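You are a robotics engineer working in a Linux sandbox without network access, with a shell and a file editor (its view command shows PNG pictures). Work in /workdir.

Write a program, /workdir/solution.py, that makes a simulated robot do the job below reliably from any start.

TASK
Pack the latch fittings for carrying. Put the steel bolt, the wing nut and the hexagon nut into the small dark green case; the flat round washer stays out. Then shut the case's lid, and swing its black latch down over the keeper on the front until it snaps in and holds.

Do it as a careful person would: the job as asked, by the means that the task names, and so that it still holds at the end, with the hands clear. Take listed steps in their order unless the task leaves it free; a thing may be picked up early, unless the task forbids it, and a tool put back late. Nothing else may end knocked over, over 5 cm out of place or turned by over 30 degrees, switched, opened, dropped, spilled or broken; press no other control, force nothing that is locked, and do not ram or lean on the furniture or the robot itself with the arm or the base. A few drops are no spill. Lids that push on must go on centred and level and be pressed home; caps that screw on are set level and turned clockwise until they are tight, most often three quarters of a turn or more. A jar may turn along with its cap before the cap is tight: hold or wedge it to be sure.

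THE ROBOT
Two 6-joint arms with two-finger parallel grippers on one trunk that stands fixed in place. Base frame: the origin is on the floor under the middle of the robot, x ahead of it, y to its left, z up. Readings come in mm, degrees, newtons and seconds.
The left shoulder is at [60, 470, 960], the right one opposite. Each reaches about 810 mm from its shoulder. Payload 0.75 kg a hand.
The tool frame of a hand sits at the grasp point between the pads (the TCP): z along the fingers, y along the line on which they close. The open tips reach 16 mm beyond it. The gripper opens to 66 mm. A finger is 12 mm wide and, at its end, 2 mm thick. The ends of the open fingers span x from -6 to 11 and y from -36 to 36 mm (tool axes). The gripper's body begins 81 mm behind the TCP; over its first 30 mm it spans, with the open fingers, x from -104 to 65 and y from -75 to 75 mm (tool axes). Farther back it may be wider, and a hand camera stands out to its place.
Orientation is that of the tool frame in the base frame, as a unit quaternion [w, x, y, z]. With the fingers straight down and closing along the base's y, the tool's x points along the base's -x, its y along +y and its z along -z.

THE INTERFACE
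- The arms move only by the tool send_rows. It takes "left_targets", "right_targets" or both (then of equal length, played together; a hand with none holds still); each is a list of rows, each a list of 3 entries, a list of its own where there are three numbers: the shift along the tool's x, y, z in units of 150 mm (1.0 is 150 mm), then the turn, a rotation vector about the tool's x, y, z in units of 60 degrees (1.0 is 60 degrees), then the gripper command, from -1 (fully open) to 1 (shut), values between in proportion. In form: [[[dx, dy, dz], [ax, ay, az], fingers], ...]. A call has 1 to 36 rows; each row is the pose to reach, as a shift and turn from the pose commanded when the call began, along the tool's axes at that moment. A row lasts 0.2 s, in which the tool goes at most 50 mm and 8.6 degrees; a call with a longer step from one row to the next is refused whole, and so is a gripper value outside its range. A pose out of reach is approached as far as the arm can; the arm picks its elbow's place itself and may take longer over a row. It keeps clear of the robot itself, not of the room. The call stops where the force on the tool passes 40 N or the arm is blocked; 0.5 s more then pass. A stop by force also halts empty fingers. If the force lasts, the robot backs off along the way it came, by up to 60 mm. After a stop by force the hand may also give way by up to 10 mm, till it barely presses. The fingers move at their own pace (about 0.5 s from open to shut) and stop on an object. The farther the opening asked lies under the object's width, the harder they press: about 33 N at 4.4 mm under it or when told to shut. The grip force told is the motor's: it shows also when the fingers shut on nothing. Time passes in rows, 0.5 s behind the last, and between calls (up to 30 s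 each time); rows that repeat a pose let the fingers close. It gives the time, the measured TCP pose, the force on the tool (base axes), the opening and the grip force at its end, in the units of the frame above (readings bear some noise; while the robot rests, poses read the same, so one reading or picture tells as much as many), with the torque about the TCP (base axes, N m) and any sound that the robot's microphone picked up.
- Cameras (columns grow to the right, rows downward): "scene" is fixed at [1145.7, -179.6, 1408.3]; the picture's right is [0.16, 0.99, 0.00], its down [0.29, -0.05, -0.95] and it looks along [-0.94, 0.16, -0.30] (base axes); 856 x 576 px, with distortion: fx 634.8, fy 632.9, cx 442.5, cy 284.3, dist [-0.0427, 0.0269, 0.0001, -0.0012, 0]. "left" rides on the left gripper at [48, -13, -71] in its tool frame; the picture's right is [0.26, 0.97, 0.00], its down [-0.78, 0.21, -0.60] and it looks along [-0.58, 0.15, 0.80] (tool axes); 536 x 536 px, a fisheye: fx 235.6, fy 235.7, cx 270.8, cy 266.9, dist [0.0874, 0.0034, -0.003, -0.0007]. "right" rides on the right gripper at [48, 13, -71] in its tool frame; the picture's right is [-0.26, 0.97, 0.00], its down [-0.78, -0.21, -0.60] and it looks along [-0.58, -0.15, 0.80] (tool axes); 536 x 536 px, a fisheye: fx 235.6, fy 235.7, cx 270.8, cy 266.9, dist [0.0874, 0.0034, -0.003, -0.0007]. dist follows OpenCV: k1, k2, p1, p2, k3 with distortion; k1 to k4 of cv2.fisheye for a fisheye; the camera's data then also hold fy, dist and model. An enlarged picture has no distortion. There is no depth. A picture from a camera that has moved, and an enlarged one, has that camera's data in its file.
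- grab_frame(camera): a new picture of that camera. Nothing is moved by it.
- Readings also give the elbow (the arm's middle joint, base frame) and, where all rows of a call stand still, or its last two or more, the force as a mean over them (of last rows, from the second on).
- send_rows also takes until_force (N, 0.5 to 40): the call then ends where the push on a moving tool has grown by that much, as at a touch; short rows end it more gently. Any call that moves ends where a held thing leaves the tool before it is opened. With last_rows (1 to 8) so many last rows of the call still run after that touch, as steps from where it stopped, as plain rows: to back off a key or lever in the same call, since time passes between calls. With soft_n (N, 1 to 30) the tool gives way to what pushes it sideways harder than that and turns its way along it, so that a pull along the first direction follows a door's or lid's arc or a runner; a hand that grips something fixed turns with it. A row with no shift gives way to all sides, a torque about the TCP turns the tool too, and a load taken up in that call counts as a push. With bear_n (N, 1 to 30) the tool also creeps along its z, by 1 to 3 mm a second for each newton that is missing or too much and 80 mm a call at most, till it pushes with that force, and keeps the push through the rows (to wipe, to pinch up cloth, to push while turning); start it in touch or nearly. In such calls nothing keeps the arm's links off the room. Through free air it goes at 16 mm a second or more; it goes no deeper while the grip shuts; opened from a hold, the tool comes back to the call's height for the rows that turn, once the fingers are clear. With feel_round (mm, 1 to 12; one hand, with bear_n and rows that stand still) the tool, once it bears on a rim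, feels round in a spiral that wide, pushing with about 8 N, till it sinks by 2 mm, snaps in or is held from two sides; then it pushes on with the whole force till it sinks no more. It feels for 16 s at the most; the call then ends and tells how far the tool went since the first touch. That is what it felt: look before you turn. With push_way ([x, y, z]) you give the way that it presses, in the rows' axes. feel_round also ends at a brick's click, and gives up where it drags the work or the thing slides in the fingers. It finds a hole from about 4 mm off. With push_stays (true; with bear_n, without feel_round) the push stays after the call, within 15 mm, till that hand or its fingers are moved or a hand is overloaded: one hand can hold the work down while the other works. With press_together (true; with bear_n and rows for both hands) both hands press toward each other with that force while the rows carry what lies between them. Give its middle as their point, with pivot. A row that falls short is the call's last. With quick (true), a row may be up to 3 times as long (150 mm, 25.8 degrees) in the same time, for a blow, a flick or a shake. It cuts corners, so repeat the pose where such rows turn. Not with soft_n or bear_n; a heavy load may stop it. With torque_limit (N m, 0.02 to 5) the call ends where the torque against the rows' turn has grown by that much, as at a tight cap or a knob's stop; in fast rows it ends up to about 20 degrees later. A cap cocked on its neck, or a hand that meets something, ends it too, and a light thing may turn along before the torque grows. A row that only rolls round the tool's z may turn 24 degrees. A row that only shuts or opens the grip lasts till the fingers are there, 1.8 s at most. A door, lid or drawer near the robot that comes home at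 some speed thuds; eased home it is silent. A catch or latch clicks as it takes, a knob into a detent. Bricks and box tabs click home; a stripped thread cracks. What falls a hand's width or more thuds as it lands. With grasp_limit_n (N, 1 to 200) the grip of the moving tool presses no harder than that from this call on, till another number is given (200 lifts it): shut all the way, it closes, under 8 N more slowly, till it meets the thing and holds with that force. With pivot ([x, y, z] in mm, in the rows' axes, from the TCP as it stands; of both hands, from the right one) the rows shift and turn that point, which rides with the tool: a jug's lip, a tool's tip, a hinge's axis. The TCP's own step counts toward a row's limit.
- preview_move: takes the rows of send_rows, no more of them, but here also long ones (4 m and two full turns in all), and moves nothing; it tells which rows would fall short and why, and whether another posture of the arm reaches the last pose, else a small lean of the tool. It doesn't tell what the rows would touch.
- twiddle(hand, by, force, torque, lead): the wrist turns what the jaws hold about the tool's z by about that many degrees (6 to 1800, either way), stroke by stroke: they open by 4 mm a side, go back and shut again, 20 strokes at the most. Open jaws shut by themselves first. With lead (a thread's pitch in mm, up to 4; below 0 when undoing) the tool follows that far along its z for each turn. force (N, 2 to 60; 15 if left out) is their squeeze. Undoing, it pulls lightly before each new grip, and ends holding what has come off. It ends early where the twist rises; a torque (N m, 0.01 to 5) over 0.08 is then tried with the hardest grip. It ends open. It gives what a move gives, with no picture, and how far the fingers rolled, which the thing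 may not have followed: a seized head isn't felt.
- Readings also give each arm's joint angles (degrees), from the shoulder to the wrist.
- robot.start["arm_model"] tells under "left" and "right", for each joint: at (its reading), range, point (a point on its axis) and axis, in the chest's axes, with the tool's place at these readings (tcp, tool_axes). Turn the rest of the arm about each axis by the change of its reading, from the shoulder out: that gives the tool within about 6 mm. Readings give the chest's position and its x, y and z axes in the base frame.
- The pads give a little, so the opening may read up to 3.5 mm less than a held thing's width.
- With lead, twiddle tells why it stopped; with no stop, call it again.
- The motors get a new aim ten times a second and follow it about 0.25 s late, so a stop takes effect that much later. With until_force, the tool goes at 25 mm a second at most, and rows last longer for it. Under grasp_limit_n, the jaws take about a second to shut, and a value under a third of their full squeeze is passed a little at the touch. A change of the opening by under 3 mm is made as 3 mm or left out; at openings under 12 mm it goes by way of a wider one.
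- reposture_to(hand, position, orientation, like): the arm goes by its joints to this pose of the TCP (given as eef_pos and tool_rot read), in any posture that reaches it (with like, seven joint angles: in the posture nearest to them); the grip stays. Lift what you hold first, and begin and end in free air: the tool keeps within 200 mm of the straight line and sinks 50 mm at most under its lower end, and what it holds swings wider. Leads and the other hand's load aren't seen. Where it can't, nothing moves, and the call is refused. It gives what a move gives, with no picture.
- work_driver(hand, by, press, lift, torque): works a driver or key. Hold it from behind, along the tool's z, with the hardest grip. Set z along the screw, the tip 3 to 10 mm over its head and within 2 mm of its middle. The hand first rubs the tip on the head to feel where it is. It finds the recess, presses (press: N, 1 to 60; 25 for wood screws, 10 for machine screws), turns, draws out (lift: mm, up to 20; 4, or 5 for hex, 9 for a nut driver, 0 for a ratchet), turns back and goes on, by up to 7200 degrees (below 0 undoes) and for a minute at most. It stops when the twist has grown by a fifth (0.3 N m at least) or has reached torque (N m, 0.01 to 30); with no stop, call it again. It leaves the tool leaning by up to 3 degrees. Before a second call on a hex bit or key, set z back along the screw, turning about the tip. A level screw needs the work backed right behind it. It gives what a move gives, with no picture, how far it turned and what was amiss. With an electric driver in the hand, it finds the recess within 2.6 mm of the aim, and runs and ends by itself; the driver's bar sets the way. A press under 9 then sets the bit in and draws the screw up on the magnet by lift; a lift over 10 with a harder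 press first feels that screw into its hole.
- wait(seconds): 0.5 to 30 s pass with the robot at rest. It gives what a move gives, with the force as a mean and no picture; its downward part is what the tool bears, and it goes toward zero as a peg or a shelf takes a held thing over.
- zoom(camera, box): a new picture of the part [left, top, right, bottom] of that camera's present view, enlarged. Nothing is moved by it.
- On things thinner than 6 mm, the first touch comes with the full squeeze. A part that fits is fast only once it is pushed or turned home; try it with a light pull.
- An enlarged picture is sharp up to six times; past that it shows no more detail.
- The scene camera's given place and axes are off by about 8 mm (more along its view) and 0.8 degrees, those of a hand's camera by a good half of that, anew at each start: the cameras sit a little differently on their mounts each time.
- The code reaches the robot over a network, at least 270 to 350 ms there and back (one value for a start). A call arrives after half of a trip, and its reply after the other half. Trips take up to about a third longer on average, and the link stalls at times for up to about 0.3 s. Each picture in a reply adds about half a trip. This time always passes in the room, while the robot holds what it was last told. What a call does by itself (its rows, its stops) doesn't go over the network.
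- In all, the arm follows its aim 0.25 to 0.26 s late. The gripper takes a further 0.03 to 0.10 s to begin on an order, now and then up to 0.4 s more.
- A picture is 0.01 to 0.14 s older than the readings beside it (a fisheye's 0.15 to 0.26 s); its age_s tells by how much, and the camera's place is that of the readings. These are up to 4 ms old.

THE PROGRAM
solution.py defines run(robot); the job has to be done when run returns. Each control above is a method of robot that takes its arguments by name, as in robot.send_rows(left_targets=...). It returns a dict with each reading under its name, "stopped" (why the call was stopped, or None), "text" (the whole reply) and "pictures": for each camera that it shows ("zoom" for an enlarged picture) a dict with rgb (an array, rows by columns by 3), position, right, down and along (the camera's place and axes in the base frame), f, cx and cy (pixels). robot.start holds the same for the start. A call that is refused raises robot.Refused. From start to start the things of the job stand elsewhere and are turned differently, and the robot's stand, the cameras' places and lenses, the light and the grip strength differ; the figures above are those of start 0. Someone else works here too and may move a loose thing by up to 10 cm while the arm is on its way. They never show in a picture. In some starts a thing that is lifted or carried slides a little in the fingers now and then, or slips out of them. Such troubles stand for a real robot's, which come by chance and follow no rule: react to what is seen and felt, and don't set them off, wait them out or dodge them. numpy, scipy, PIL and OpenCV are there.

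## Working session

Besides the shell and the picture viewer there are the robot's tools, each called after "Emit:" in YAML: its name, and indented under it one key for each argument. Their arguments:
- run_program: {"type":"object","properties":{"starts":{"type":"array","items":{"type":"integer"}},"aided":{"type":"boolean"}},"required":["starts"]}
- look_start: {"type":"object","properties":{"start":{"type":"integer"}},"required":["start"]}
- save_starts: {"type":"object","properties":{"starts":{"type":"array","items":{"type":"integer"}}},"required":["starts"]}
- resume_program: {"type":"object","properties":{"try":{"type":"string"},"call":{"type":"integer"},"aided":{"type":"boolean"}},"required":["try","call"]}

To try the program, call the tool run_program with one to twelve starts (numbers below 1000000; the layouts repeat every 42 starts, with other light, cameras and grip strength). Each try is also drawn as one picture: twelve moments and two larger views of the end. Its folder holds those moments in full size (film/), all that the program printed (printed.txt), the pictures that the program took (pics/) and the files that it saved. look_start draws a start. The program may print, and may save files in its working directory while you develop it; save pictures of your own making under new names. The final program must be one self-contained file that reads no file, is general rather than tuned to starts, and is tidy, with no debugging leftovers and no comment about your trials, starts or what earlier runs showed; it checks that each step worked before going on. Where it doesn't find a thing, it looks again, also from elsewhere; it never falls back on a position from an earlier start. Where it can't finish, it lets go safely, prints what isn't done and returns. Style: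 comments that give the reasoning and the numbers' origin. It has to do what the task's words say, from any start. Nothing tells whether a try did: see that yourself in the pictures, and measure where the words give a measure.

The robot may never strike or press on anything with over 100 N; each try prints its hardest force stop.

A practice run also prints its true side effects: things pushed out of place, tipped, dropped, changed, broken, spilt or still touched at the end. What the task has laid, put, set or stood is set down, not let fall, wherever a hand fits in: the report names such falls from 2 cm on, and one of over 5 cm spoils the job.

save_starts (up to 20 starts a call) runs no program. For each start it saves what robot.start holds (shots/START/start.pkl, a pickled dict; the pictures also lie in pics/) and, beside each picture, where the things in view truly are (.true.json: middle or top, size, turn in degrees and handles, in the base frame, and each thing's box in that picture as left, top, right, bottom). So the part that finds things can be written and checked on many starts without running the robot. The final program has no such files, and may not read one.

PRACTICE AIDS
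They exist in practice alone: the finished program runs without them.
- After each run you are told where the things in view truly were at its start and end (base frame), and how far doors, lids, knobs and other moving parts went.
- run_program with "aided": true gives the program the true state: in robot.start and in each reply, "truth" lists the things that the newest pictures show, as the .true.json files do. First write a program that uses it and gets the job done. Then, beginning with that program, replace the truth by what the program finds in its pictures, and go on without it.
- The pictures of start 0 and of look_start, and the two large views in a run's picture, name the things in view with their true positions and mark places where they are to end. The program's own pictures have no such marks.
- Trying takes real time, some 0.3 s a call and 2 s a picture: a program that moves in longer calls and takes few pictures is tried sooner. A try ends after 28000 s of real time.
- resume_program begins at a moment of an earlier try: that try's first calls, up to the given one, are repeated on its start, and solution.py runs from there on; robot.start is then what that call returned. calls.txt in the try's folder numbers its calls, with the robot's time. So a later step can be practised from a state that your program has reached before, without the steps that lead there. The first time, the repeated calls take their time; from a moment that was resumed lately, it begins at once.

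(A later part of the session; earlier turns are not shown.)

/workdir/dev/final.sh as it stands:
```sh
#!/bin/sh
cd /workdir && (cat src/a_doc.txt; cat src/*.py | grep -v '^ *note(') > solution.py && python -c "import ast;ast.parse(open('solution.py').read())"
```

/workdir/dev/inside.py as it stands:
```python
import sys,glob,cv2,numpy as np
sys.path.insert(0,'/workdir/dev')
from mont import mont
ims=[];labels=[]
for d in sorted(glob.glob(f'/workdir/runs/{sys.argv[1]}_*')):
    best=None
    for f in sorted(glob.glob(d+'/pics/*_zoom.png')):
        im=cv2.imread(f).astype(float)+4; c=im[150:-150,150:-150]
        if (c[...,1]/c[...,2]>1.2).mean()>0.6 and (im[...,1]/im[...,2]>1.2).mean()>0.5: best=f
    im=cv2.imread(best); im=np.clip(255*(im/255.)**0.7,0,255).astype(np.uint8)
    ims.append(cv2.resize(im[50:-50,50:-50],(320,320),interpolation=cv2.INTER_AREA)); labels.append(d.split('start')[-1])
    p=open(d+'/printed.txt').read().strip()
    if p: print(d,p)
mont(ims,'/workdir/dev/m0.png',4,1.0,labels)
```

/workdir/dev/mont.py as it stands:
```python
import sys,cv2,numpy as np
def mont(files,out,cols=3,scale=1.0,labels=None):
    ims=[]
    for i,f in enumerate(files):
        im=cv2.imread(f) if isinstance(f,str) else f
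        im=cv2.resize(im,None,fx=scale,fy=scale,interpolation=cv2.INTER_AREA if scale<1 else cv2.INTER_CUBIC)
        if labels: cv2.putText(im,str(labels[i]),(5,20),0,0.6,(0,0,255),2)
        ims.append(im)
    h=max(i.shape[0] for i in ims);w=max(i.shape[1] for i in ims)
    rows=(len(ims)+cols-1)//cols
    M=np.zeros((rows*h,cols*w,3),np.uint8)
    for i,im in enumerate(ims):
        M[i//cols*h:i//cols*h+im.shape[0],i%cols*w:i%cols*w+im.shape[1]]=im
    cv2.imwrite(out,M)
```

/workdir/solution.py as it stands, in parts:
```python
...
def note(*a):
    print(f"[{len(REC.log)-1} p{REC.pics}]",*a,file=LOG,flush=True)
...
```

Emit:
run_program:
  starts: [3030,2033,1021,2038,3056,3045]
  aided: true

```text
start 3030: the program ran to its end; ended at 279 s after 96 calls; force stops 0; side effects: none; picture: runs/064_start3030/film.png
truly, at the start (base frame, mm): bolt middle [398.0, 203.0, 930.0], turned 134.0 degrees; small case middle [421.0, 49.0, 958.0], turned -98.0 degrees; wing nut middle [378.0, -183.0, 931.0], turned -48.0 degrees; nut middle [340.0, 192.0, 925.0], turned 52.0 degrees; small case lid middle [523.0, 34.0, 1054.0], turned to 105.0 degrees (shut 0.0, open 105.0); small case latch middle [541.0, 31.0, 1139.0], turned to 80.0 degrees (shut 0.0, open 80.0); glue spreader middle [575.0, 655.0, 1021.0], turned -65.0 degrees; used sanding disc middle [535.0, 505.0, 851.0], turned -90.0 degrees; grinder pad middle [535.0, 505.0, 844.0], turned to 0.0 degrees (shut 0.0, open 360.0); cut-off glue bottle middle [575.0, 655.0, 885.0], turned -90.0 degrees
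truly, at the end (base frame, mm): bolt middle [452.0, 74.0, 934.0], turned -16.0 degrees; small case middle [428.0, 51.0, 958.0], turned -97.0 degrees; wing nut middle [453.0, 29.0, 935.0], turned -150.0 degrees; nut middle [438.0, 55.0, 929.0], turned -69.0 degrees; small case lid middle [433.0, 51.0, 1015.0], turned to -0.0 degrees (shut 0.0, open 105.0); small case latch middle [361.0, 60.0, 987.0], turned to -0.0 degrees (shut 0.0, open 80.0); glue spreader middle [575.0, 655.0, 1021.0], turned -65.0 degrees; used sanding disc middle [535.0, 505.0, 851.0], turned -90.0 degrees; grinder pad middle [535.0, 505.0, 844.0], turned to 0.0 degrees (shut 0.0, open 360.0); cut-off glue bottle middle [575.0, 655.0, 885.0], turned -90.0 degrees
truly, parts that move: small case lid turns from 0 (shut) to 105 (open) degrees: 105 at the start, -0 to 105 on the way, -0 at the end; small case latch turns from 0 (shut) to 80 (open) degrees: 80 at the start, -0 to 80 on the way, -0 at the end; grinder pad turns from 0 (shut) to 360 (open) degrees: 0 at the start, 0 to 0 on the way, 0 at the end
['bolt', 'wing nut', 'nut'] ['click'] 97 27 451

start 2033: the program ran to its end; ended at 370 s after 128 calls; force stops 0; side effects: none; picture: runs/064_start2033/film.png
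truly, at the start (base frame, mm): bolt middle [365.0, 275.0, 930.0], turned -3.0 degrees; small case middle [406.0, 60.0, 958.0], turned -88.0 degrees; wing nut middle [465.0, -86.0, 931.0], turned 16.0 degrees; nut middle [495.0, 201.0, 925.0], turned -74.0 degrees; small case lid middle [509.0, 63.0, 1054.0], turned to 105.0 degrees (shut 0.0, open 105.0); small case latch middle [527.0, 63.0, 1139.0], turned to 80.0 degrees (shut 0.0, open 80.0); glue spreader middle [575.0, 655.0, 1021.0], turned -65.0 degrees; used sanding disc middle [535.0, 505.0, 851.0], turned -90.0 degrees; grinder pad middle [535.0, 505.0, 844.0], turned to 0.0 degrees (shut 0.0, open 360.0); cut-off glue bottle middle [575.0, 655.0, 885.0], turned -90.0 degrees
truly, at the end (base frame, mm): small case middle [414.0, 58.0, 958.0], turned -89.0 degrees; small case lid middle [419.0, 58.0, 1015.0], turned to -0.0 degrees (shut 0.0, open 105.0); small case latch middle [346.0, 57.0, 987.0], turned to -0.0 degrees (shut 0.0, open 80.0)
truly, parts that move: small case lid turns from 0 (shut) to 105 (open) degrees: 105 at the start, -0 to 105 on the way, -0 at the end; small case latch turns from 0 (shut) to 80 (open) degrees: 80 at the start, -0 to 80 on the way, -0 at the end; grinder pad turns from 0 (shut) to 360 (open) degrees: 0 at the start, 0 to 0 on the way, 0 at the end
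['bolt', 'wing nut', 'nut'] ['click'] 129 45 568

start 1021: the program ran to its end; ended at 349 s after 131 calls; force stops 0; side effects: none; picture: runs/064_start1021/film.png
truly, at the start (base frame, mm): bolt middle [256.0, 72.0, 930.0], turned 147.0 degrees; small case middle [475.0, -212.0, 958.0], turned -92.0 degrees; wing nut middle [242.0, -279.0, 931.0], turned 27.0 degrees; nut middle [352.0, 60.0, 925.0], turned -42.0 degrees; small case lid middle [578.0, -216.0, 1054.0], turned to 105.0 degrees (shut 0.0, open 105.0); small case latch middle [596.0, -217.0, 1139.0], turned to 80.0 degrees (shut 0.0, open 80.0); glue spreader middle [525.0, 405.0, 1021.0], turned -65.0 degrees; washer middle [450.0, -360.0, 922.0], turned -90.0 degrees; cut-off glue bottle middle [525.0, 405.0, 885.0], turned -90.0 degrees; laminate chip middle [340.0, -515.0, 751.0], turned -30.0 degrees; used sanding disc middle [485.0, 255.0, 851.0], turned -90.0 degrees; grinder pad middle [485.0, 255.0, 844.0], turned to 0.0 degrees (shut 0.0, open 360.0); laminate chip middle [440.0, 425.0, 751.0], turned 30.0 degrees; laminate chip middle [425.0, 335.0, 751.0], turned -65.0 degrees; staple gun lever middle [523.0, 742.0, 878.0], turned to -0.0 degrees (shut 0.0, open 24.0)
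truly, at the end (base frame, mm): bolt middle [474.0, -224.0, 934.0], turned -25.0 degrees; small case middle [466.0, -202.0, 958.0], turned -109.0 degrees; wing nut middle [480.0, -192.0, 935.0], turned 158.0 degrees; nut middle [452.0, -189.0, 929.0], turned 40.0 degrees; small case lid middle [471.0, -203.0, 1015.0], turned to -0.0 degrees (shut 0.0, open 105.0); small case latch middle [402.0, -179.0, 987.0], turned to -0.0 degrees (shut 0.0, open 80.0); glue spreader middle [525.0, 405.0, 1021.0], turned -65.0 degrees; washer middle [450.0, -360.0, 922.0], turned -90.0 degrees; cut-off glue bottle middle [525.0, 405.0, 885.0], turned -90.0 degrees; laminate chip middle [340.0, -515.0, 751.0], turned -30.0 degrees; used sanding disc middle [485.0, 255.0, 851.0], turned -90.0 degrees; grinder pad middle [485.0, 255.0, 844.0], turned to 0.0 degrees (shut 0.0, open 360.0); laminate chip middle [440.0, 425.0, 751.0], turned 30.0 degrees; laminate chip middle [425.0, 335.0, 751.0], turned -65.0 degrees
truly, parts that move: small case lid turns from 0 (shut) to 105 (open) degrees: 105 at the start, -0 to 105 on the way, -0 at the end; small case latch turns from 0 (shut) to 80 (open) degrees: 80 at the start, -0 to 80 on the way, -0 at the end; grinder pad turns from 0 (shut) to 360 (open) degrees: 0 at the start, 0 to 0 on the way, 0 at the end; staple gun lever turns from 0 (shut) to 24 (open) degrees: -0 at the start, -0 to -0 on the way, -0 at the end; grinder switch slides from 0 (shut) to 11 (open) mm: 0 at the start, 0 to 0 on the way, 0 at the end
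['bolt', 'wing nut', 'nut'] ['click'] 132 37 559

start 2038: the program ran to its end; ended at 469 s after 162 calls; force stops 0; side effects: none; picture: runs/064_start2038/film.png
truly, at the start (base frame, mm): bolt middle [541.0, 174.0, 930.0], turned 42.0 degrees; small case middle [456.0, -83.0, 958.0], turned -94.0 degrees; wing nut middle [639.0, -202.0, 931.0], turned 122.0 degrees; nut middle [675.0, 222.0, 925.0], turned -177.0 degrees; small case lid middle [559.0, -91.0, 1054.0], turned to 105.0 degrees (shut 0.0, open 105.0); small case latch middle [577.0, -92.0, 1139.0], turned to 80.0 degrees (shut 0.0, open 80.0); glue spreader middle [675.0, 555.0, 1021.0], turned -65.0 degrees
truly, at the end (base frame, mm): small case middle [453.0, -67.0, 958.0], turned -93.0 degrees; small case lid middle [458.0, -67.0, 1015.0], turned to -0.0 degrees (shut 0.0, open 105.0); small case latch middle [385.0, -63.0, 987.0], turned to -0.0 degrees (shut 0.0, open 80.0); glue spreader middle [675.0, 555.0, 1021.0], turned -65.0 degrees
truly, parts that move: small case lid turns from 0 (shut) to 105 (open) degrees: 105 at the start, -0 to 105 on the way, -0 at the end; small case latch turns from 0 (shut) to 80 (open) degrees: 80 at the start, -0 to 80 on the way, -0 at the end; grinder pad turns from 0 (shut) to 360 (open) degrees: 0 at the start, 0 to 0 on the way, 0 at the end
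['bolt', 'wing nut', 'nut'] ['click'] 163 47 718

start 3056: the program ran to its end; ended at 565 s after 197 calls; force stops 0; side effects: none; picture: runs/064_start3056/film.png
truly, at the start (base frame, mm): bolt middle [466.0, 311.0, 930.0], turned 174.0 degrees; small case middle [429.0, 144.0, 958.0], turned -90.0 degrees; wing nut middle [350.0, -129.0, 931.0], turned -157.0 degrees; nut middle [545.0, 152.0, 925.0], turned -140.0 degrees; small case lid middle [532.0, 145.0, 1054.0], turned to 105.0 degrees (shut 0.0, open 105.0); small case latch middle [550.0, 145.0, 1139.0], turned to 80.0 degrees (shut 0.0, open 80.0); glue spreader middle [625.0, 655.0, 1021.0], turned -65.0 degrees; used sanding disc middle [585.0, 505.0, 851.0], turned -90.0 degrees; grinder pad middle [585.0, 505.0, 844.0], turned to 0.0 degrees (shut 0.0, open 360.0)
truly, at the end (base frame, mm): small case middle [430.0, 127.0, 958.0], turned -91.0 degrees; small case lid middle [435.0, 127.0, 1015.0], turned to -0.0 degrees (shut 0.0, open 105.0); small case latch middle [362.0, 128.0, 987.0], turned to -0.0 degrees (shut 0.0, open 80.0)
truly, parts that move: small case lid turns from 0 (shut) to 105 (open) degrees: 105 at the start, -0 to 105 on the way, -0 at the end; small case latch turns from 0 (shut) to 80 (open) degrees: 80 at the start, -0 to 80 on the way, -0 at the end; grinder pad turns from 0 (shut) to 360 (open) degrees: 0 at the start, 0 to 0 on the way, 0 at the end
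['bolt', 'wing nut', 'nut'] ['click'] 198 80 910

start 3045: the program ran to its end; ended at 360 s after 126 calls; force stops 0; side effects: none; picture: runs/064_start3045/film.png
truly, at the start (base frame, mm): bolt middle [466.0, 53.0, 930.0], turned -27.0 degrees; small case middle [527.0, -88.0, 958.0], turned -95.0 degrees; wing nut middle [349.0, -224.0, 931.0], turned 122.0 degrees; nut middle [582.0, 155.0, 925.0], turned 106.0 degrees; small case lid middle [629.0, -97.0, 1054.0], turned to 105.0 degrees (shut 0.0, open 105.0); small case latch middle [648.0, -99.0, 1139.0], turned to 80.0 degrees (shut 0.0, open 80.0); glue spreader middle [625.0, 505.0, 1021.0], turned -65.0 degrees; cut-off glue bottle middle [625.0, 505.0, 885.0], turned -90.0 degrees; used sanding disc middle [585.0, 355.0, 851.0], turned -90.0 degrees; laminate chip middle [440.0, -415.0, 751.0], turned -30.0 degrees; grinder pad middle [585.0, 355.0, 844.0], turned to 0.0 degrees (shut 0.0, open 360.0)
truly, at the end (base frame, mm): bolt middle [539.0, -98.0, 934.0], turned 3.0 degrees; small case middle [514.0, -78.0, 958.0], turned -91.0 degrees; wing nut middle [521.0, -35.0, 930.0], turned -145.0 degrees; nut middle [527.0, -65.0, 929.0], turned -13.0 degrees; small case lid middle [519.0, -78.0, 1015.0], turned to -0.0 degrees (shut 0.0, open 105.0); small case latch middle [446.0, -76.0, 987.0], turned to -0.0 degrees (shut 0.0, open 80.0); glue spreader middle [625.0, 505.0, 1021.0], turned -65.0 degrees; washer middle [550.0, -260.0, 922.0], turned -90.0 degrees; laminate chip middle [440.0, -415.0, 751.0], turned -30.0 degrees; cut-off glue bottle middle [625.0, 505.0, 885.0], turned -90.0 degrees
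truly, parts that move: small case lid turns from 0 (shut) to 105 (open) degrees: 105 at the start, -0 to 105 on the way, -0 at the end; small case latch turns from 0 (shut) to 80 (open) degrees: 80 at the start, 0 to 80 on the way, -0 at the end; grinder pad turns from 0 (shut) to 360 (open) degrees: 0 at the start, 0 to 0 on the way, 0 at the end
['bolt', 'wing nut', 'nut'] ['click'] 127 33 550
```

```bash
cd /workdir && python dev/verdict.py 064; for d in runs/064_*; do echo $d; grep -h "way in\|behind\|REPLY\|DROPPED" $d/notes.txt | cut -c1-170; done; dev/final.sh && cp solution.py dev/final_v3.py && diff dev/final_v2.py solution.py
```

```text
start1021 IN [(14, -18, 13), (9, 14, 14), (-17, 7, 8)] case moved 13 -17 washer 0 slides 1 drops 0 sweeps 1 latch 1 thud 0 exam 17 calls 132
start2033 IN [(-6, 13, 12), (45, -14, 10), (-9, -10, 8)] case moved 8 -1 washer 0 slides 0 drops 0 sweeps 1 latch 1 thud 1 exam 27 calls 129
start2038 IN [(-9, 10, 13), (34, -9, 14), (-3, -7, 12)] case moved 16 1 washer 0 slides 3 drops 0 sweeps 1 latch 1 thud 0 exam 22 calls 163
start3030 IN [(21, 25, 13), (27, -18, 14), (9, 5, 8)] case moved 7 1 washer 0 slides 0 drops 0 sweeps 1 latch 1 thud 0 exam 11 calls 97
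start3045 IN [(25, -19, 13), (6, 43, 9), (12, 13, 8)] case moved 16 4 washer 0 slides 2 drops 0 sweeps 1 latch 1 thud 0 exam 12 calls 127
start3056 IN [(7, 25, 10), (28, -1, 10), (5, -4, 8)] case moved 17 -1 washer 0 slides 2 drops 1 sweeps 1 latch 1 thud 0 exam 50 calls 198
runs/064_start1021
[110 p35]   way in [ 0.2  0.8 -1.5]
[111 p35]   behind [-0.3  1.  -0.4] [461.0, -210.0, 958.0] -106.0 t0 lid -0.0 latch 71.6
[125 p37]    REPLY None ['heard: click']
runs/064_start2033
[105 p41]    REPLY None ['heard: thud']
[110 p43]   way in [ 1.1  0.2 -2.3]
[111 p43]   behind [0.8 0.  1.1] [406.0, 60.0, 958.0] -88.0 t0 lid -0.0 latch 73.1
[122 p45]    REPLY None ['heard: click']
runs/064_start2038
[144 p45]   way in [-0.2  1.8  1.8]
[145 p45]   behind [1.3 0.5 2.2] [445.0, -71.0, 958.0] -93.0 t0 lid -0.0 latch 71.9
[156 p47]    REPLY None ['heard: click']
runs/064_start3030
[76 p25]   way in [ 2.2  1.3 -0.6]
[77 p25]   behind [-0.3 -1.  -1.6] [421.0, 49.0, 958.0] -98.0 t0 lid -0.0 latch 79.3
[90 p27]    REPLY None ['heard: click']
runs/064_start3045
[107 p31]   way in [0.9 0.6 0.2]
[108 p31]   behind [1.9 0.1 0.8] [507.0, -79.0, 958.0] -92.0 t0 lid -0.0 latch 79.9
[120 p33]    REPLY None ['heard: click']
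runs/064_start3056
[59 p41]    REPLY stopped in row 6 (left hand): the held thing left the tool; the commanded pose is now the measured one []
[59 p41] DROPPED bolt [ 43.9 166.6  57.9]
[178 p78]   way in [ 0.4  0.1 -1.3]
[179 p78]   behind [0.1 0.5 1.6] [421.0, 132.0, 958.0] -92.0 t0 lid -0.0 latch 69.4
[191 p80]    REPLY None ['heard: click']
1121a1122,1126
>     def way_in(self, back):
>         """A pose on the way in. The upper finger ends some 8 mm over the lid, which is less than the arm
>         can sag, so it passes twice as high; the lower one keeps farther back meanwhile, clear of the hinge."""
>         return self.pose(15, back).shifted(8 * UP)
> 
1186c1191
<         self.robot, self.readings, self.sounds = robot, robot.start, []
---
>         self.robot, self.readings, self.sounds, self.arms = robot, robot.start, [], {}
1195,1196c1200,1204
<         for arm, poses in commands.items():     # after a stop the robot holds about where it has got to
<             arm.command, arm.command_known = (arm.reading, False) if why else (poses[-1], arm.command_known)
---
>         for arm in self.arms.values():      # after a stop the robot holds both arms about where they have got to
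>             if arm in commands:
>                 arm.command, arm.command_known = (arm.reading, False) if why else (commands[arm][-1], arm.command_known)
>             elif self.readings["stopped"]:
>                 arm.command = arm.reading
1369c1377
<         self.arms = {hand: Arm(self.link, self.belief, hand) for hand in SHOULDER}
---
>         self.arms = self.link.arms = {hand: Arm(self.link, self.belief, hand) for hand in SHOULDER}
1844c1852
<         if not self.approach(backer, backing.pose(12, 110)):
---
>         if not self.approach(backer, backing.way_in(110)):
1846c1854,1855
<         backer.glide(self.case @ backing.pose(12))
---
>         backer.settle(self.case @ backing.way_in(110), 3)
>         backer.glide(self.case @ backing.way_in(0))
```

Emit:
run_program:
  starts: [4032,4034,4036,4037,4039,4043,4046,4051,4053,4059,4063,4071]

```text
start 4032: the program ran to its end; ended at 330 s after 103 calls; force stops 0; side effects: none; picture: runs/065_start4032/film.png
truly, at the start (base frame, mm): bolt middle [360.0, 289.0, 930.0], turned 89.0 degrees; small case middle [405.0, 66.0, 958.0], turned -84.0 degrees; wing nut middle [292.0, -53.0, 931.0], turned 144.0 degrees; nut middle [473.0, 324.0, 925.0], turned 71.0 degrees; small case lid middle [507.0, 77.0, 1054.0], turned to 105.0 degrees (shut 0.0, open 105.0); small case latch middle [526.0, 79.0, 1139.0], turned to 80.0 degrees (shut 0.0, open 80.0); glue spreader middle [575.0, 655.0, 1021.0], turned -65.0 degrees; used sanding disc middle [535.0, 505.0, 851.0], turned -90.0 degrees; grinder pad middle [535.0, 505.0, 844.0], turned to 0.0 degrees (shut 0.0, open 360.0); cut-off glue bottle middle [575.0, 655.0, 885.0], turned -90.0 degrees
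truly, at the end (base frame, mm): bolt middle [404.0, 84.0, 934.0], turned -174.0 degrees; small case middle [413.0, 63.0, 958.0], turned -84.0 degrees; wing nut middle [426.0, 45.0, 935.0], turned 24.0 degrees; nut middle [410.0, 59.0, 929.0], turned -55.0 degrees; small case lid middle [418.0, 64.0, 1015.0], turned to -0.0 degrees (shut 0.0, open 105.0); small case latch middle [345.0, 56.0, 987.0], turned to -0.0 degrees (shut 0.0, open 80.0); used sanding disc middle [535.0, 505.0, 851.0], turned -90.0 degrees; grinder pad middle [535.0, 505.0, 844.0], turned to 0.0 degrees (shut 0.0, open 360.0); cut-off glue bottle middle [575.0, 655.0, 885.0], turned -90.0 degrees
truly, parts that move: small case lid turns from 0 (shut) to 105 (open) degrees: 105 at the start, -0 to 105 on the way, -0 at the end; small case latch turns from 0 (shut) to 80 (open) degrees: 80 at the start, 0 to 80 on the way, -0 at the end; grinder pad turns from 0 (shut) to 360 (open) degrees: 0 at the start, 0 to 0 on the way, 0 at the end

start 4034: the program ran to its end; ended at 469 s after 166 calls; force stops 0; side effects: none; picture: runs/065_start4034/film.png
truly, at the start (base frame, mm): bolt middle [381.0, 296.0, 930.0], turned 17.0 degrees; small case middle [446.0, 53.0, 958.0], turned -89.0 degrees; wing nut middle [430.0, -155.0, 931.0], turned -53.0 degrees; nut middle [617.0, 192.0, 925.0], turned 163.0 degrees; small case lid middle [549.0, 55.0, 1054.0], turned to 105.0 degrees (shut 0.0, open 105.0); small case latch middle [567.0, 55.0, 1139.0], turned to 80.0 degrees (shut 0.0, open 80.0); glue spreader middle [575.0, 655.0, 1021.0], turned -65.0 degrees; used sanding disc middle [535.0, 505.0, 851.0], turned -90.0 degrees; grinder pad middle [535.0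, 505.0, 844.0], turned to 0.0 degrees (shut 0.0, open 360.0); cut-off glue bottle middle [575.0, 655.0, 885.0], turned -90.0 degrees
truly, at the end (base frame, mm): bolt middle [454.0, 55.0, 933.0], turned -1.0 degrees; small case middle [438.0, 34.0, 958.0], turned -89.0 degrees; wing nut middle [450.0, 11.0, 935.0], turned -179.0 degrees; nut middle [412.0, 27.0, 929.0], turned 100.0 degrees; small case lid middle [443.0, 34.0, 1015.0], turned to -0.0 degrees (shut 0.0, open 105.0); small case latch middle [370.0, 33.0, 987.0], turned to -0.0 degrees (shut 0.0, open 80.0); used sanding disc middle [535.0, 505.0, 851.0], turned -90.0 degrees; grinder pad middle [535.0, 505.0, 844.0], turned to 0.0 degrees (shut 0.0, open 360.0)
truly, parts that move: small case lid turns from 0 (shut) to 105 (open) degrees: 105 at the start, -0 to 105 on the way, -0 at the end; small case latch turns from 0 (shut) to 80 (open) degrees: 80 at the start, -0 to 80 on the way, -0 at the end; grinder pad turns from 0 (shut) to 360 (open) degrees: 0 at the start, 0 to 0 on the way, 0 at the end

start 4036: the program ran to its end; ended at 390 s after 135 calls; force stops 0; side effects: none; picture: runs/065_start4036/film.png
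truly, at the start (base frame, mm): bolt middle [334.0, 219.0, 930.0], turned 100.0 degrees; small case middle [435.0, 0.0, 958.0], turned -90.0 degrees; wing nut middle [370.0, -228.0, 931.0], turned -48.0 degrees; nut middle [557.0, 179.0, 925.0], turned 141.0 degrees; small case lid middle [538.0, 0.0, 1054.0], turned to 105.0 degrees (shut 0.0, open 105.0); small case latch middle [556.0, 0.0, 1139.0], turned to 80.0 degrees (shut 0.0, open 80.0); glue spreader middle [575.0, 605.0, 1021.0], turned -65.0 degrees; used sanding disc middle [535.0, 455.0, 851.0], turned -90.0 degrees; grinder pad middle [535.0, 455.0, 844.0], turned to 0.0 degrees (shut 0.0, open 360.0); cut-off glue bottle middle [575.0, 605.0, 885.0], turned -90.0 degrees; washer middle [500.0, -160.0, 922.0], turned -90.0 degrees; laminate chip middle [390.0, -315.0, 751.0], turned -30.0 degrees; laminate chip middle [475.0, 535.0, 751.0], turned -65.0 degrees
truly, at the end (base frame, mm): small case middle [444.0, 1.0, 958.0], turned -89.0 degrees; small case lid middle [449.0, 1.0, 1015.0], turned to -0.0 degrees (shut 0.0, open 105.0); small case latch middle [375.0, 0.0, 987.0], turned to -0.0 degrees (shut 0.0, open 80.0); glue spreader middle [575.0, 605.0, 1021.0], turned -65.0 degrees; used sanding disc middle [535.0, 455.0, 851.0], turned -90.0 degrees; cut-off glue bottle middle [575.0, 605.0, 885.0], turned -90.0 degrees; washer middle [500.0, -160.0, 922.0], turned -90.0 degrees; laminate chip middle [390.0, -315.0, 751.0], turned -30.0 degrees
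truly, parts that move: small case lid turns from 0 (shut) to 105 (open) degrees: 105 at the start, -0 to 105 on the way, -0 at the end; small case latch turns from 0 (shut) to 80 (open) degrees: 80 at the start, -0 to 80 on the way, -0 at the end; grinder pad turns from 0 (shut) to 360 (open) degrees: 0 at the start, 0 to 0 on the way, 0 at the end

start 4037: the program ran to its end; ended at 382 s after 131 calls; force stops 0; side effects: none; picture: runs/065_start4037/film.png
truly, at the start (base frame, mm): bolt middle [312.0, 253.0, 930.0], turned 85.0 degrees; small case middle [435.0, 0.0, 958.0], turned -90.0 degrees; wing nut middle [348.0, -149.0, 931.0], turned 19.0 degrees; nut middle [566.0, 186.0, 925.0], turned 56.0 degrees; small case lid middle [538.0, 0.0, 1054.0], turned to 105.0 degrees (shut 0.0, open 105.0); small case latch middle [556.0, 0.0, 1139.0], turned to 80.0 degrees (shut 0.0, open 80.0); glue spreader middle [575.0, 605.0, 1021.0], turned -65.0 degrees; used sanding disc middle [535.0, 455.0, 851.0], turned -90.0 degrees; grinder pad middle [535.0, 455.0, 844.0], turned to 0.0 degrees (shut 0.0, open 360.0); cut-off glue bottle middle [575.0, 605.0, 885.0], turned -90.0 degrees; washer middle [500.0, -160.0, 922.0], turned -90.0 degrees; laminate chip middle [390.0, -315.0, 751.0], turned -30.0 degrees; laminate chip middle [475.0, 535.0, 751.0], turned -65.0 degrees
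truly, at the end (base frame, mm): small case middle [444.0, -4.0, 958.0], turned -91.0 degrees; small case lid middle [449.0, -4.0, 1015.0], turned to -0.0 degrees (shut 0.0, open 105.0); small case latch middle [376.0, -3.0, 987.0], turned to -0.0 degrees (shut 0.0, open 80.0); glue spreader middle [575.0, 605.0, 1021.0], turned -65.0 degrees; used sanding disc middle [535.0, 455.0, 851.0], turned -90.0 degrees; cut-off glue bottle middle [575.0, 605.0, 885.0], turned -90.0 degrees; washer middle [500.0, -160.0, 922.0], turned -90.0 degrees; laminate chip middle [390.0, -315.0, 751.0], turned -30.0 degrees
truly, parts that move: small case lid turns from 0 (shut) to 105 (open) degrees: 105 at the start, -0 to 105 on the way, -0 at the end; small case latch turns from 0 (shut) to 80 (open) degrees: 80 at the start, -0 to 80 on the way, -0 at the end; grinder pad turns from 0 (shut) to 360 (open) degrees: 0 at the start, 0 to 0 on the way, 0 at the end

start 4039: the program ran to its end; ended at 386 s after 132 calls; force stops 0; side effects: none; picture: runs/065_start4039/film.png
truly, at the start (base frame, mm): bolt middle [463.0, 167.0, 930.0], turned -129.0 degrees; small case middle [401.0, 11.0, 958.0], turned -95.0 degrees; wing nut middle [510.0, -214.0, 931.0], turned -72.0 degrees; nut middle [412.0, 243.0, 925.0], turned -128.0 degrees; small case lid middle [504.0, 3.0, 1054.0], turned to 105.0 degrees (shut 0.0, open 105.0); small case latch middle [522.0, 1.0, 1139.0], turned to 80.0 degrees (shut 0.0, open 80.0); glue spreader middle [625.0, 605.0, 1021.0], turned -65.0 degrees; used sanding disc middle [585.0, 455.0, 851.0], turned -90.0 degrees; grinder pad middle [585.0, 455.0, 844.0], turned to 0.0 degrees (shut 0.0, open 360.0)
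truly, at the end (base frame, mm): bolt middle [420.0, 18.0, 932.0], turned -7.0 degrees; small case middle [408.0, 13.0, 958.0], turned -93.0 degrees; wing nut middle [430.0, -4.0, 935.0], turned -26.0 degrees; nut middle [431.0, 30.0, 933.0], turned -179.0 degrees; small case lid middle [413.0, 12.0, 1015.0], turned to -0.0 degrees (shut 0.0, open 105.0); small case latch middle [340.0, 16.0, 987.0], turned to -0.0 degrees (shut 0.0, open 80.0); glue spreader middle [625.0, 605.0, 1021.0], turned -65.0 degrees
truly, parts that move: small case lid turns from 0 (shut) to 105 (open) degrees: 105 at the start, -0 to 105 on the way, -0 at the end; small case latch turns from 0 (shut) to 80 (open) degrees: 80 at the start, -0 to 80 on the way, -0 at the end; grinder pad turns from 0 (shut) to 360 (open) degrees: 0 at the start, 0 to 0 on the way, 0 at the end

start 4043: the program ran to its end; ended at 403 s after 134 calls; force stops 0; side effects: none; picture: runs/065_start4043/film.png
truly, at the start (base frame, mm): bolt middle [433.0, 245.0, 930.0], turned -127.0 degrees; small case middle [450.0, 68.0, 958.0], turned -98.0 degrees; wing nut middle [531.0, -142.0, 931.0], turned -133.0 degrees; nut middle [423.0, 327.0, 925.0], turned -90.0 degrees; small case lid middle [552.0, 54.0, 1054.0], turned to 105.0 degrees (shut 0.0, open 105.0); small case latch middle [570.0, 51.0, 1139.0], turned to 80.0 degrees (shut 0.0, open 80.0); glue spreader middle [575.0, 655.0, 1021.0], turned -65.0 degrees; used sanding disc middle [535.0, 505.0, 851.0], turned -90.0 degrees; grinder pad middle [535.0, 505.0, 844.0], turned to 0.0 degrees (shut 0.0, open 360.0); cut-off glue bottle middle [575.0, 655.0, 885.0], turned -90.0 degrees
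truly, at the end (base frame, mm): bolt middle [437.0, 68.0, 934.0], turned 172.0 degrees; small case middle [451.0, 62.0, 958.0], turned -99.0 degrees; wing nut middle [439.0, 25.0, 935.0], turned 162.0 degrees; nut middle [486.0, 36.0, 929.0], turned -106.0 degrees; small case lid middle [456.0, 61.0, 1015.0], turned to -0.0 degrees (shut 0.0, open 105.0); small case latch middle [383.0, 73.0, 987.0], turned to -0.0 degrees (shut 0.0, open 80.0); glue spreader middle [575.0, 655.0, 1021.0], turned -65.0 degrees; cut-off glue bottle middle [575.0, 655.0, 885.0], turned -90.0 degrees
truly, parts that move: small case lid turns from 0 (shut) to 105 (open) degrees: 105 at the start, -0 to 105 on the way, -0 at the end; small case latch turns from 0 (shut) to 80 (open) degrees: 80 at the start, -0 to 80 on the way, -0 at the end; grinder pad turns from 0 (shut) to 360 (open) degrees: 0 at the start, 0 to 0 on the way, 0 at the end

start 4046: the program ran to its end; ended at 399 s after 124 calls; force stops 0; side effects: none; picture: runs/065_start4046/film.png
truly, at the start (base frame, mm): bolt middle [419.0, 256.0, 930.0], turned 81.0 degrees; small case middle [458.0, 74.0, 958.0], turned -90.0 degrees; wing nut middle [355.0, -145.0, 931.0], turned -136.0 degrees; nut middle [532.0, 271.0, 925.0], turned -179.0 degrees; small case lid middle [561.0, 73.0, 1054.0], turned to 105.0 degrees (shut 0.0, open 105.0); small case latch middle [579.0, 73.0, 1139.0], turned to 80.0 degrees (shut 0.0, open 80.0); glue spreader middle [625.0, 655.0, 1021.0], turned -65.0 degrees; used sanding disc middle [585.0, 505.0, 851.0], turned -90.0 degrees; grinder pad middle [585.0, 505.0, 844.0], turned to 0.0 degrees (shut 0.0, open 360.0)
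truly, at the end (base frame, mm): bolt middle [453.0, 74.0, 934.0], turned -177.0 degrees; small case middle [461.0, 55.0, 958.0], turned -92.0 degrees; wing nut middle [495.0, 58.0, 930.0], turned -49.0 degrees; nut middle [509.0, 68.0, 929.0], turned -116.0 degrees; small case lid middle [466.0, 55.0, 1015.0], turned to -0.0 degrees (shut 0.0, open 105.0); small case latch middle [393.0, 58.0, 987.0], turned to -0.0 degrees (shut 0.0, open 80.0); used sanding disc middle [585.0, 505.0, 851.0], turned -90.0 degrees; grinder pad middle [585.0, 505.0, 844.0], turned to 0.0 degrees (shut 0.0, open 360.0)
truly, parts that move: small case lid turns from 0 (shut) to 105 (open) degrees: 105 at the start, -0 to 105 on the way, -0 at the end; small case latch turns from 0 (shut) to 80 (open) degrees: 80 at the start, -0 to 80 on the way, -0 at the end; grinder pad turns from 0 (shut) to 360 (open) degrees: 0 at the start, 0 to 0 on the way, 0 at the end

start 4051: the program ran to its end; ended at 394 s after 127 calls; force stops 0; side effects: none; picture: runs/065_start4051/film.png
truly, at the start (base frame, mm): bolt middle [315.0, 202.0, 930.0], turned 108.0 degrees; small case middle [445.0, -76.0, 958.0], turned -89.0 degrees; wing nut middle [300.0, -170.0, 931.0], turned -7.0 degrees; nut middle [617.0, 157.0, 925.0], turned 174.0 degrees; small case lid middle [548.0, -74.0, 1054.0], turned to 105.0 degrees (shut 0.0, open 105.0); small case latch middle [566.0, -74.0, 1139.0], turned to 80.0 degrees (shut 0.0, open 80.0); glue spreader middle [575.0, 555.0, 1021.0], turned -65.0 degrees; used sanding disc middle [535.0, 405.0, 851.0], turned -90.0 degrees; grinder pad middle [535.0, 405.0, 844.0], turned to 0.0 degrees (shut 0.0, open 360.0); cut-off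 glue bottle middle [575.0, 555.0, 885.0], turned -90.0 degrees; washer middle [500.0, -210.0, 922.0], turned -90.0 degrees; laminate chip middle [390.0, -365.0, 751.0], turned -30.0 degrees; laminate chip middle [475.0, 485.0, 751.0], turned -65.0 degrees
truly, at the end (base frame, mm): bolt middle [441.0, -23.0, 930.0], turned -12.0 degrees; small case middle [433.0, -70.0, 958.0], turned -85.0 degrees; wing nut middle [440.0, -86.0, 935.0], turned 6.0 degrees; nut middle [433.0, -67.0, 929.0], turned 4.0 degrees; small case lid middle [438.0, -70.0, 1015.0], turned to -0.0 degrees (shut 0.0, open 105.0); small case latch middle [365.0, -77.0, 987.0], turned to -0.0 degrees (shut 0.0, open 80.0); glue spreader middle [575.0, 555.0, 1021.0], turned -65.0 degrees; used sanding disc middle [535.0, 405.0, 851.0], turned -90.0 degrees; cut-off glue bottle middle [575.0, 555.0, 885.0], turned -90.0 degrees; washer middle [500.0, -210.0, 922.0], turned -90.0 degrees; laminate chip middle [390.0, -365.0, 751.0], turned -30.0 degrees
truly, parts that move: small case lid turns from 0 (shut) to 105 (open) degrees: 105 at the start, -0 to 105 on the way, -0 at the end; small case latch turns from 0 (shut) to 80 (open) degrees: 80 at the start, -0 to 80 on the way, -0 at the end; grinder pad turns from 0 (shut) to 360 (open) degrees: 0 at the start, 0 to 0 on the way, 0 at the end

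start 4053: the program ran to its end; ended at 459 s after 161 calls; force stops 0; side effects: none; picture: runs/065_start4053/film.png
truly, at the start (base frame, mm): bolt middle [466.0, 53.0, 930.0], turned -27.0 degrees; small case middle [527.0, -88.0, 958.0], turned -95.0 degrees; wing nut middle [349.0, -224.0, 931.0], turned 122.0 degrees; nut middle [582.0, 155.0, 925.0], turned 106.0 degrees; small case lid middle [629.0, -97.0, 1054.0], turned to 105.0 degrees (shut 0.0, open 105.0); small case latch middle [648.0, -99.0, 1139.0], turned to 80.0 degrees (shut 0.0, open 80.0); glue spreader middle [625.0, 505.0, 1021.0], turned -65.0 degrees; cut-off glue bottle middle [625.0, 505.0, 885.0], turned -90.0 degrees; used sanding disc middle [585.0, 355.0, 851.0], turned -90.0 degrees; laminate chip middle [440.0, -415.0, 751.0], turned -30.0 degrees; grinder pad middle [585.0, 355.0, 844.0], turned to 0.0 degrees (shut 0.0, open 360.0)
truly, at the end (base frame, mm): bolt middle [546.0, -91.0, 934.0], turned -3.0 degrees; small case middle [521.0, -71.0, 958.0], turned -96.0 degrees; wing nut middle [558.0, -80.0, 933.0], turned -144.0 degrees; nut middle [527.0, -60.0, 929.0], turned -14.0 degrees; small case lid middle [526.0, -72.0, 1015.0], turned to -0.0 degrees (shut 0.0, open 105.0); small case latch middle [453.0, -64.0, 987.0], turned to -0.0 degrees (shut 0.0, open 80.0); glue spreader middle [625.0, 505.0, 1021.0], turned -65.0 degrees; washer middle [550.0, -260.0, 922.0], turned -90.0 degrees; laminate chip middle [440.0, -415.0, 751.0], turned -30.0 degrees; cut-off glue bottle middle [625.0, 505.0, 885.0], turned -90.0 degrees
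truly, parts that move: small case lid turns from 0 (shut) to 105 (open) degrees: 105 at the start, -0 to 105 on the way, -0 at the end; small case latch turns from 0 (shut) to 80 (open) degrees: 80 at the start, -0 to 80 on the way, -0 at the end; grinder pad turns from 0 (shut) to 360 (open) degrees: 0 at the start, 0 to 0 on the way, 0 at the end

start 4059: the program ran to its end; ended at 404 s after 141 calls; force stops 0; side effects: none; picture: runs/065_start4059/film.png
truly, at the start (base frame, mm): bolt middle [423.0, 301.0, 930.0], turned -179.0 degrees; small case middle [435.0, 50.0, 958.0], turned -90.0 degrees; wing nut middle [431.0, -71.0, 931.0], turned -143.0 degrees; nut middle [537.0, 186.0, 925.0], turned -176.0 degrees; small case lid middle [538.0, 50.0, 1054.0], turned to 105.0 degrees (shut 0.0, open 105.0); small case latch middle [556.0, 50.0, 1139.0], turned to 80.0 degrees (shut 0.0, open 80.0); glue spreader middle [575.0, 655.0, 1021.0], turned -65.0 degrees; used sanding disc middle [535.0, 505.0, 851.0], turned -90.0 degrees; grinder pad middle [535.0, 505.0, 844.0], turned to 0.0 degrees (shut 0.0, open 360.0); cut-off glue bottle middle [575.0, 655.0, 885.0], turned -90.0 degrees
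truly, at the end (base frame, mm): bolt middle [446.0, 58.0, 934.0], turned -3.0 degrees; small case middle [428.0, 43.0, 958.0], turned -92.0 degrees; wing nut middle [457.0, 29.0, 935.0], turned 10.0 degrees; nut middle [428.0, 28.0, 929.0], turned 58.0 degrees; small case lid middle [433.0, 42.0, 1015.0], turned to -0.0 degrees (shut 0.0, open 105.0); small case latch middle [360.0, 45.0, 987.0], turned to -0.0 degrees (shut 0.0, open 80.0); used sanding disc middle [535.0, 505.0, 851.0], turned -90.0 degrees; grinder pad middle [535.0, 505.0, 844.0], turned to 0.0 degrees (shut 0.0, open 360.0)
truly, parts that move: small case lid turns from 0 (shut) to 105 (open) degrees: 105 at the start, -0 to 105 on the way, -0 at the end; small case latch turns from 0 (shut) to 80 (open) degrees: 80 at the start, 0 to 80 on the way, -0 at the end; grinder pad turns from 0 (shut) to 360 (open) degrees: 0 at the start, 0 to 0 on the way, 0 at the end

start 4063: the program ran to its end; ended at 424 s after 136 calls; force stops 0; side effects: none; picture: runs/065_start4063/film.png
truly, at the start (base frame, mm): bolt middle [303.0, 200.0, 930.0], turned -147.0 degrees; small case middle [375.0, 24.0, 958.0], turned -95.0 degrees; wing nut middle [360.0, -177.0, 931.0], turned -85.0 degrees; nut middle [488.0, 116.0, 925.0], turned 175.0 degrees; small case lid middle [477.0, 15.0, 1054.0], turned to 105.0 degrees (shut 0.0, open 105.0); small case latch middle [496.0, 13.0, 1139.0], turned to 80.0 degrees (shut 0.0, open 80.0); glue spreader middle [575.0, 605.0, 1021.0], turned -65.0 degrees; used sanding disc middle [535.0, 455.0, 851.0], turned -90.0 degrees; grinder pad middle [535.0, 455.0, 844.0], turned to 0.0 degrees (shut 0.0, open 360.0); cut-off glue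 bottle middle [575.0, 605.0, 885.0], turned -90.0 degrees; washer middle [500.0, -160.0, 922.0], turned -90.0 degrees; laminate chip middle [390.0, -315.0, 751.0], turned -30.0 degrees; laminate chip middle [475.0, 535.0, 751.0], turned -65.0 degrees
truly, at the end (base frame, mm): small case middle [383.0, 29.0, 958.0], turned -96.0 degrees; small case lid middle [388.0, 28.0, 1015.0], turned to -0.0 degrees (shut 0.0, open 105.0); small case latch middle [316.0, 36.0, 987.0], turned to -0.0 degrees (shut 0.0, open 80.0); glue spreader middle [575.0, 605.0, 1021.0], turned -65.0 degrees; used sanding disc middle [535.0, 455.0, 851.0], turned -90.0 degrees; cut-off glue bottle middle [575.0, 605.0, 885.0], turned -90.0 degrees; washer middle [500.0, -160.0, 922.0], turned -90.0 degrees; laminate chip middle [390.0, -315.0, 751.0], turned -30.0 degrees
truly, parts that move: small case lid turns from 0 (shut) to 105 (open) degrees: 105 at the start, -0 to 105 on the way, -0 at the end; small case latch turns from 0 (shut) to 80 (open) degrees: 80 at the start, -0 to 80 on the way, -0 at the end; grinder pad turns from 0 (shut) to 360 (open) degrees: 0 at the start, 0 to 0 on the way, 0 at the end

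start 4071: the program ran to its end; ended at 374 s after 124 calls; force stops 0; side effects: none; picture: runs/065_start4071/film.png
truly, at the start (base frame, mm): bolt middle [324.0, 105.0, 930.0], turned -115.0 degrees; small case middle [397.0, -68.0, 958.0], turned -81.0 degrees; wing nut middle [329.0, -265.0, 931.0], turned -155.0 degrees; nut middle [559.0, 222.0, 925.0], turned 167.0 degrees; small case lid middle [499.0, -52.0, 1054.0], turned to 105.0 degrees (shut 0.0, open 105.0); small case latch middle [517.0, -49.0, 1139.0], turned to 80.0 degrees (shut 0.0, open 80.0); glue spreader middle [575.0, 555.0, 1021.0], turned -65.0 degrees; used sanding disc middle [535.0, 405.0, 851.0], turned -90.0 degrees; grinder pad middle [535.0, 405.0, 844.0], turned to 0.0 degrees (shut 0.0, open 360.0); cut-off glue bottle middle [575.0, 555.0, 885.0], turned -90.0 degrees; washer middle [500.0, -210.0, 922.0], turned -90.0 degrees; laminate chip middle [390.0, -365.0, 751.0], turned -30.0 degrees; laminate chip middle [475.0, 485.0, 751.0], turned -65.0 degrees
truly, at the end (base frame, mm): bolt middle [401.0, -81.0, 934.0], turned 8.0 degrees; small case middle [390.0, -61.0, 958.0], turned -80.0 degrees; wing nut middle [383.0, -35.0, 935.0], turned 8.0 degrees; nut middle [423.0, -48.0, 929.0], turned 61.0 degrees; small case lid middle [395.0, -60.0, 1015.0], turned to -0.0 degrees (shut 0.0, open 105.0); small case latch middle [323.0, -73.0, 987.0], turned to -0.0 degrees (shut 0.0, open 80.0); used sanding disc middle [535.0, 405.0, 851.0], turned -90.0 degrees; washer middle [500.0, -210.0, 922.0], turned -90.0 degrees; grinder pad middle [535.0, 405.0, 844.0], turned to 0.0 degrees (shut 0.0, open 360.0); cut-off glue bottle middle [575.0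, 555.0, 885.0], turned -90.0 degrees; laminate chip middle [390.0, -365.0, 751.0], turned -30.0 degrees
truly, parts that move: small case lid turns from 0 (shut) to 105 (open) degrees: 105 at the start, -0 to 105 on the way, -0 at the end; small case latch turns from 0 (shut) to 80 (open) degrees: 80 at the start, -0 to 80 on the way, -0 at the end; grinder pad turns from 0 (shut) to 360 (open) degrees: 0 at the start, 0 to 0 on the way, 0 at the end
```

```bash
cd /workdir && cmp solution.py dev/final_v3.py && cmp solution.py runs/065_start4071/solution.py && echo "same as tested"; grep -c "note(\|truth\|pickle" solution.py; cat runs/065_start*/printed.txt | wc -c; python dev/inside.py 065
```

```text
same as tested
0
0
```

View /workdir/dev/m0.png

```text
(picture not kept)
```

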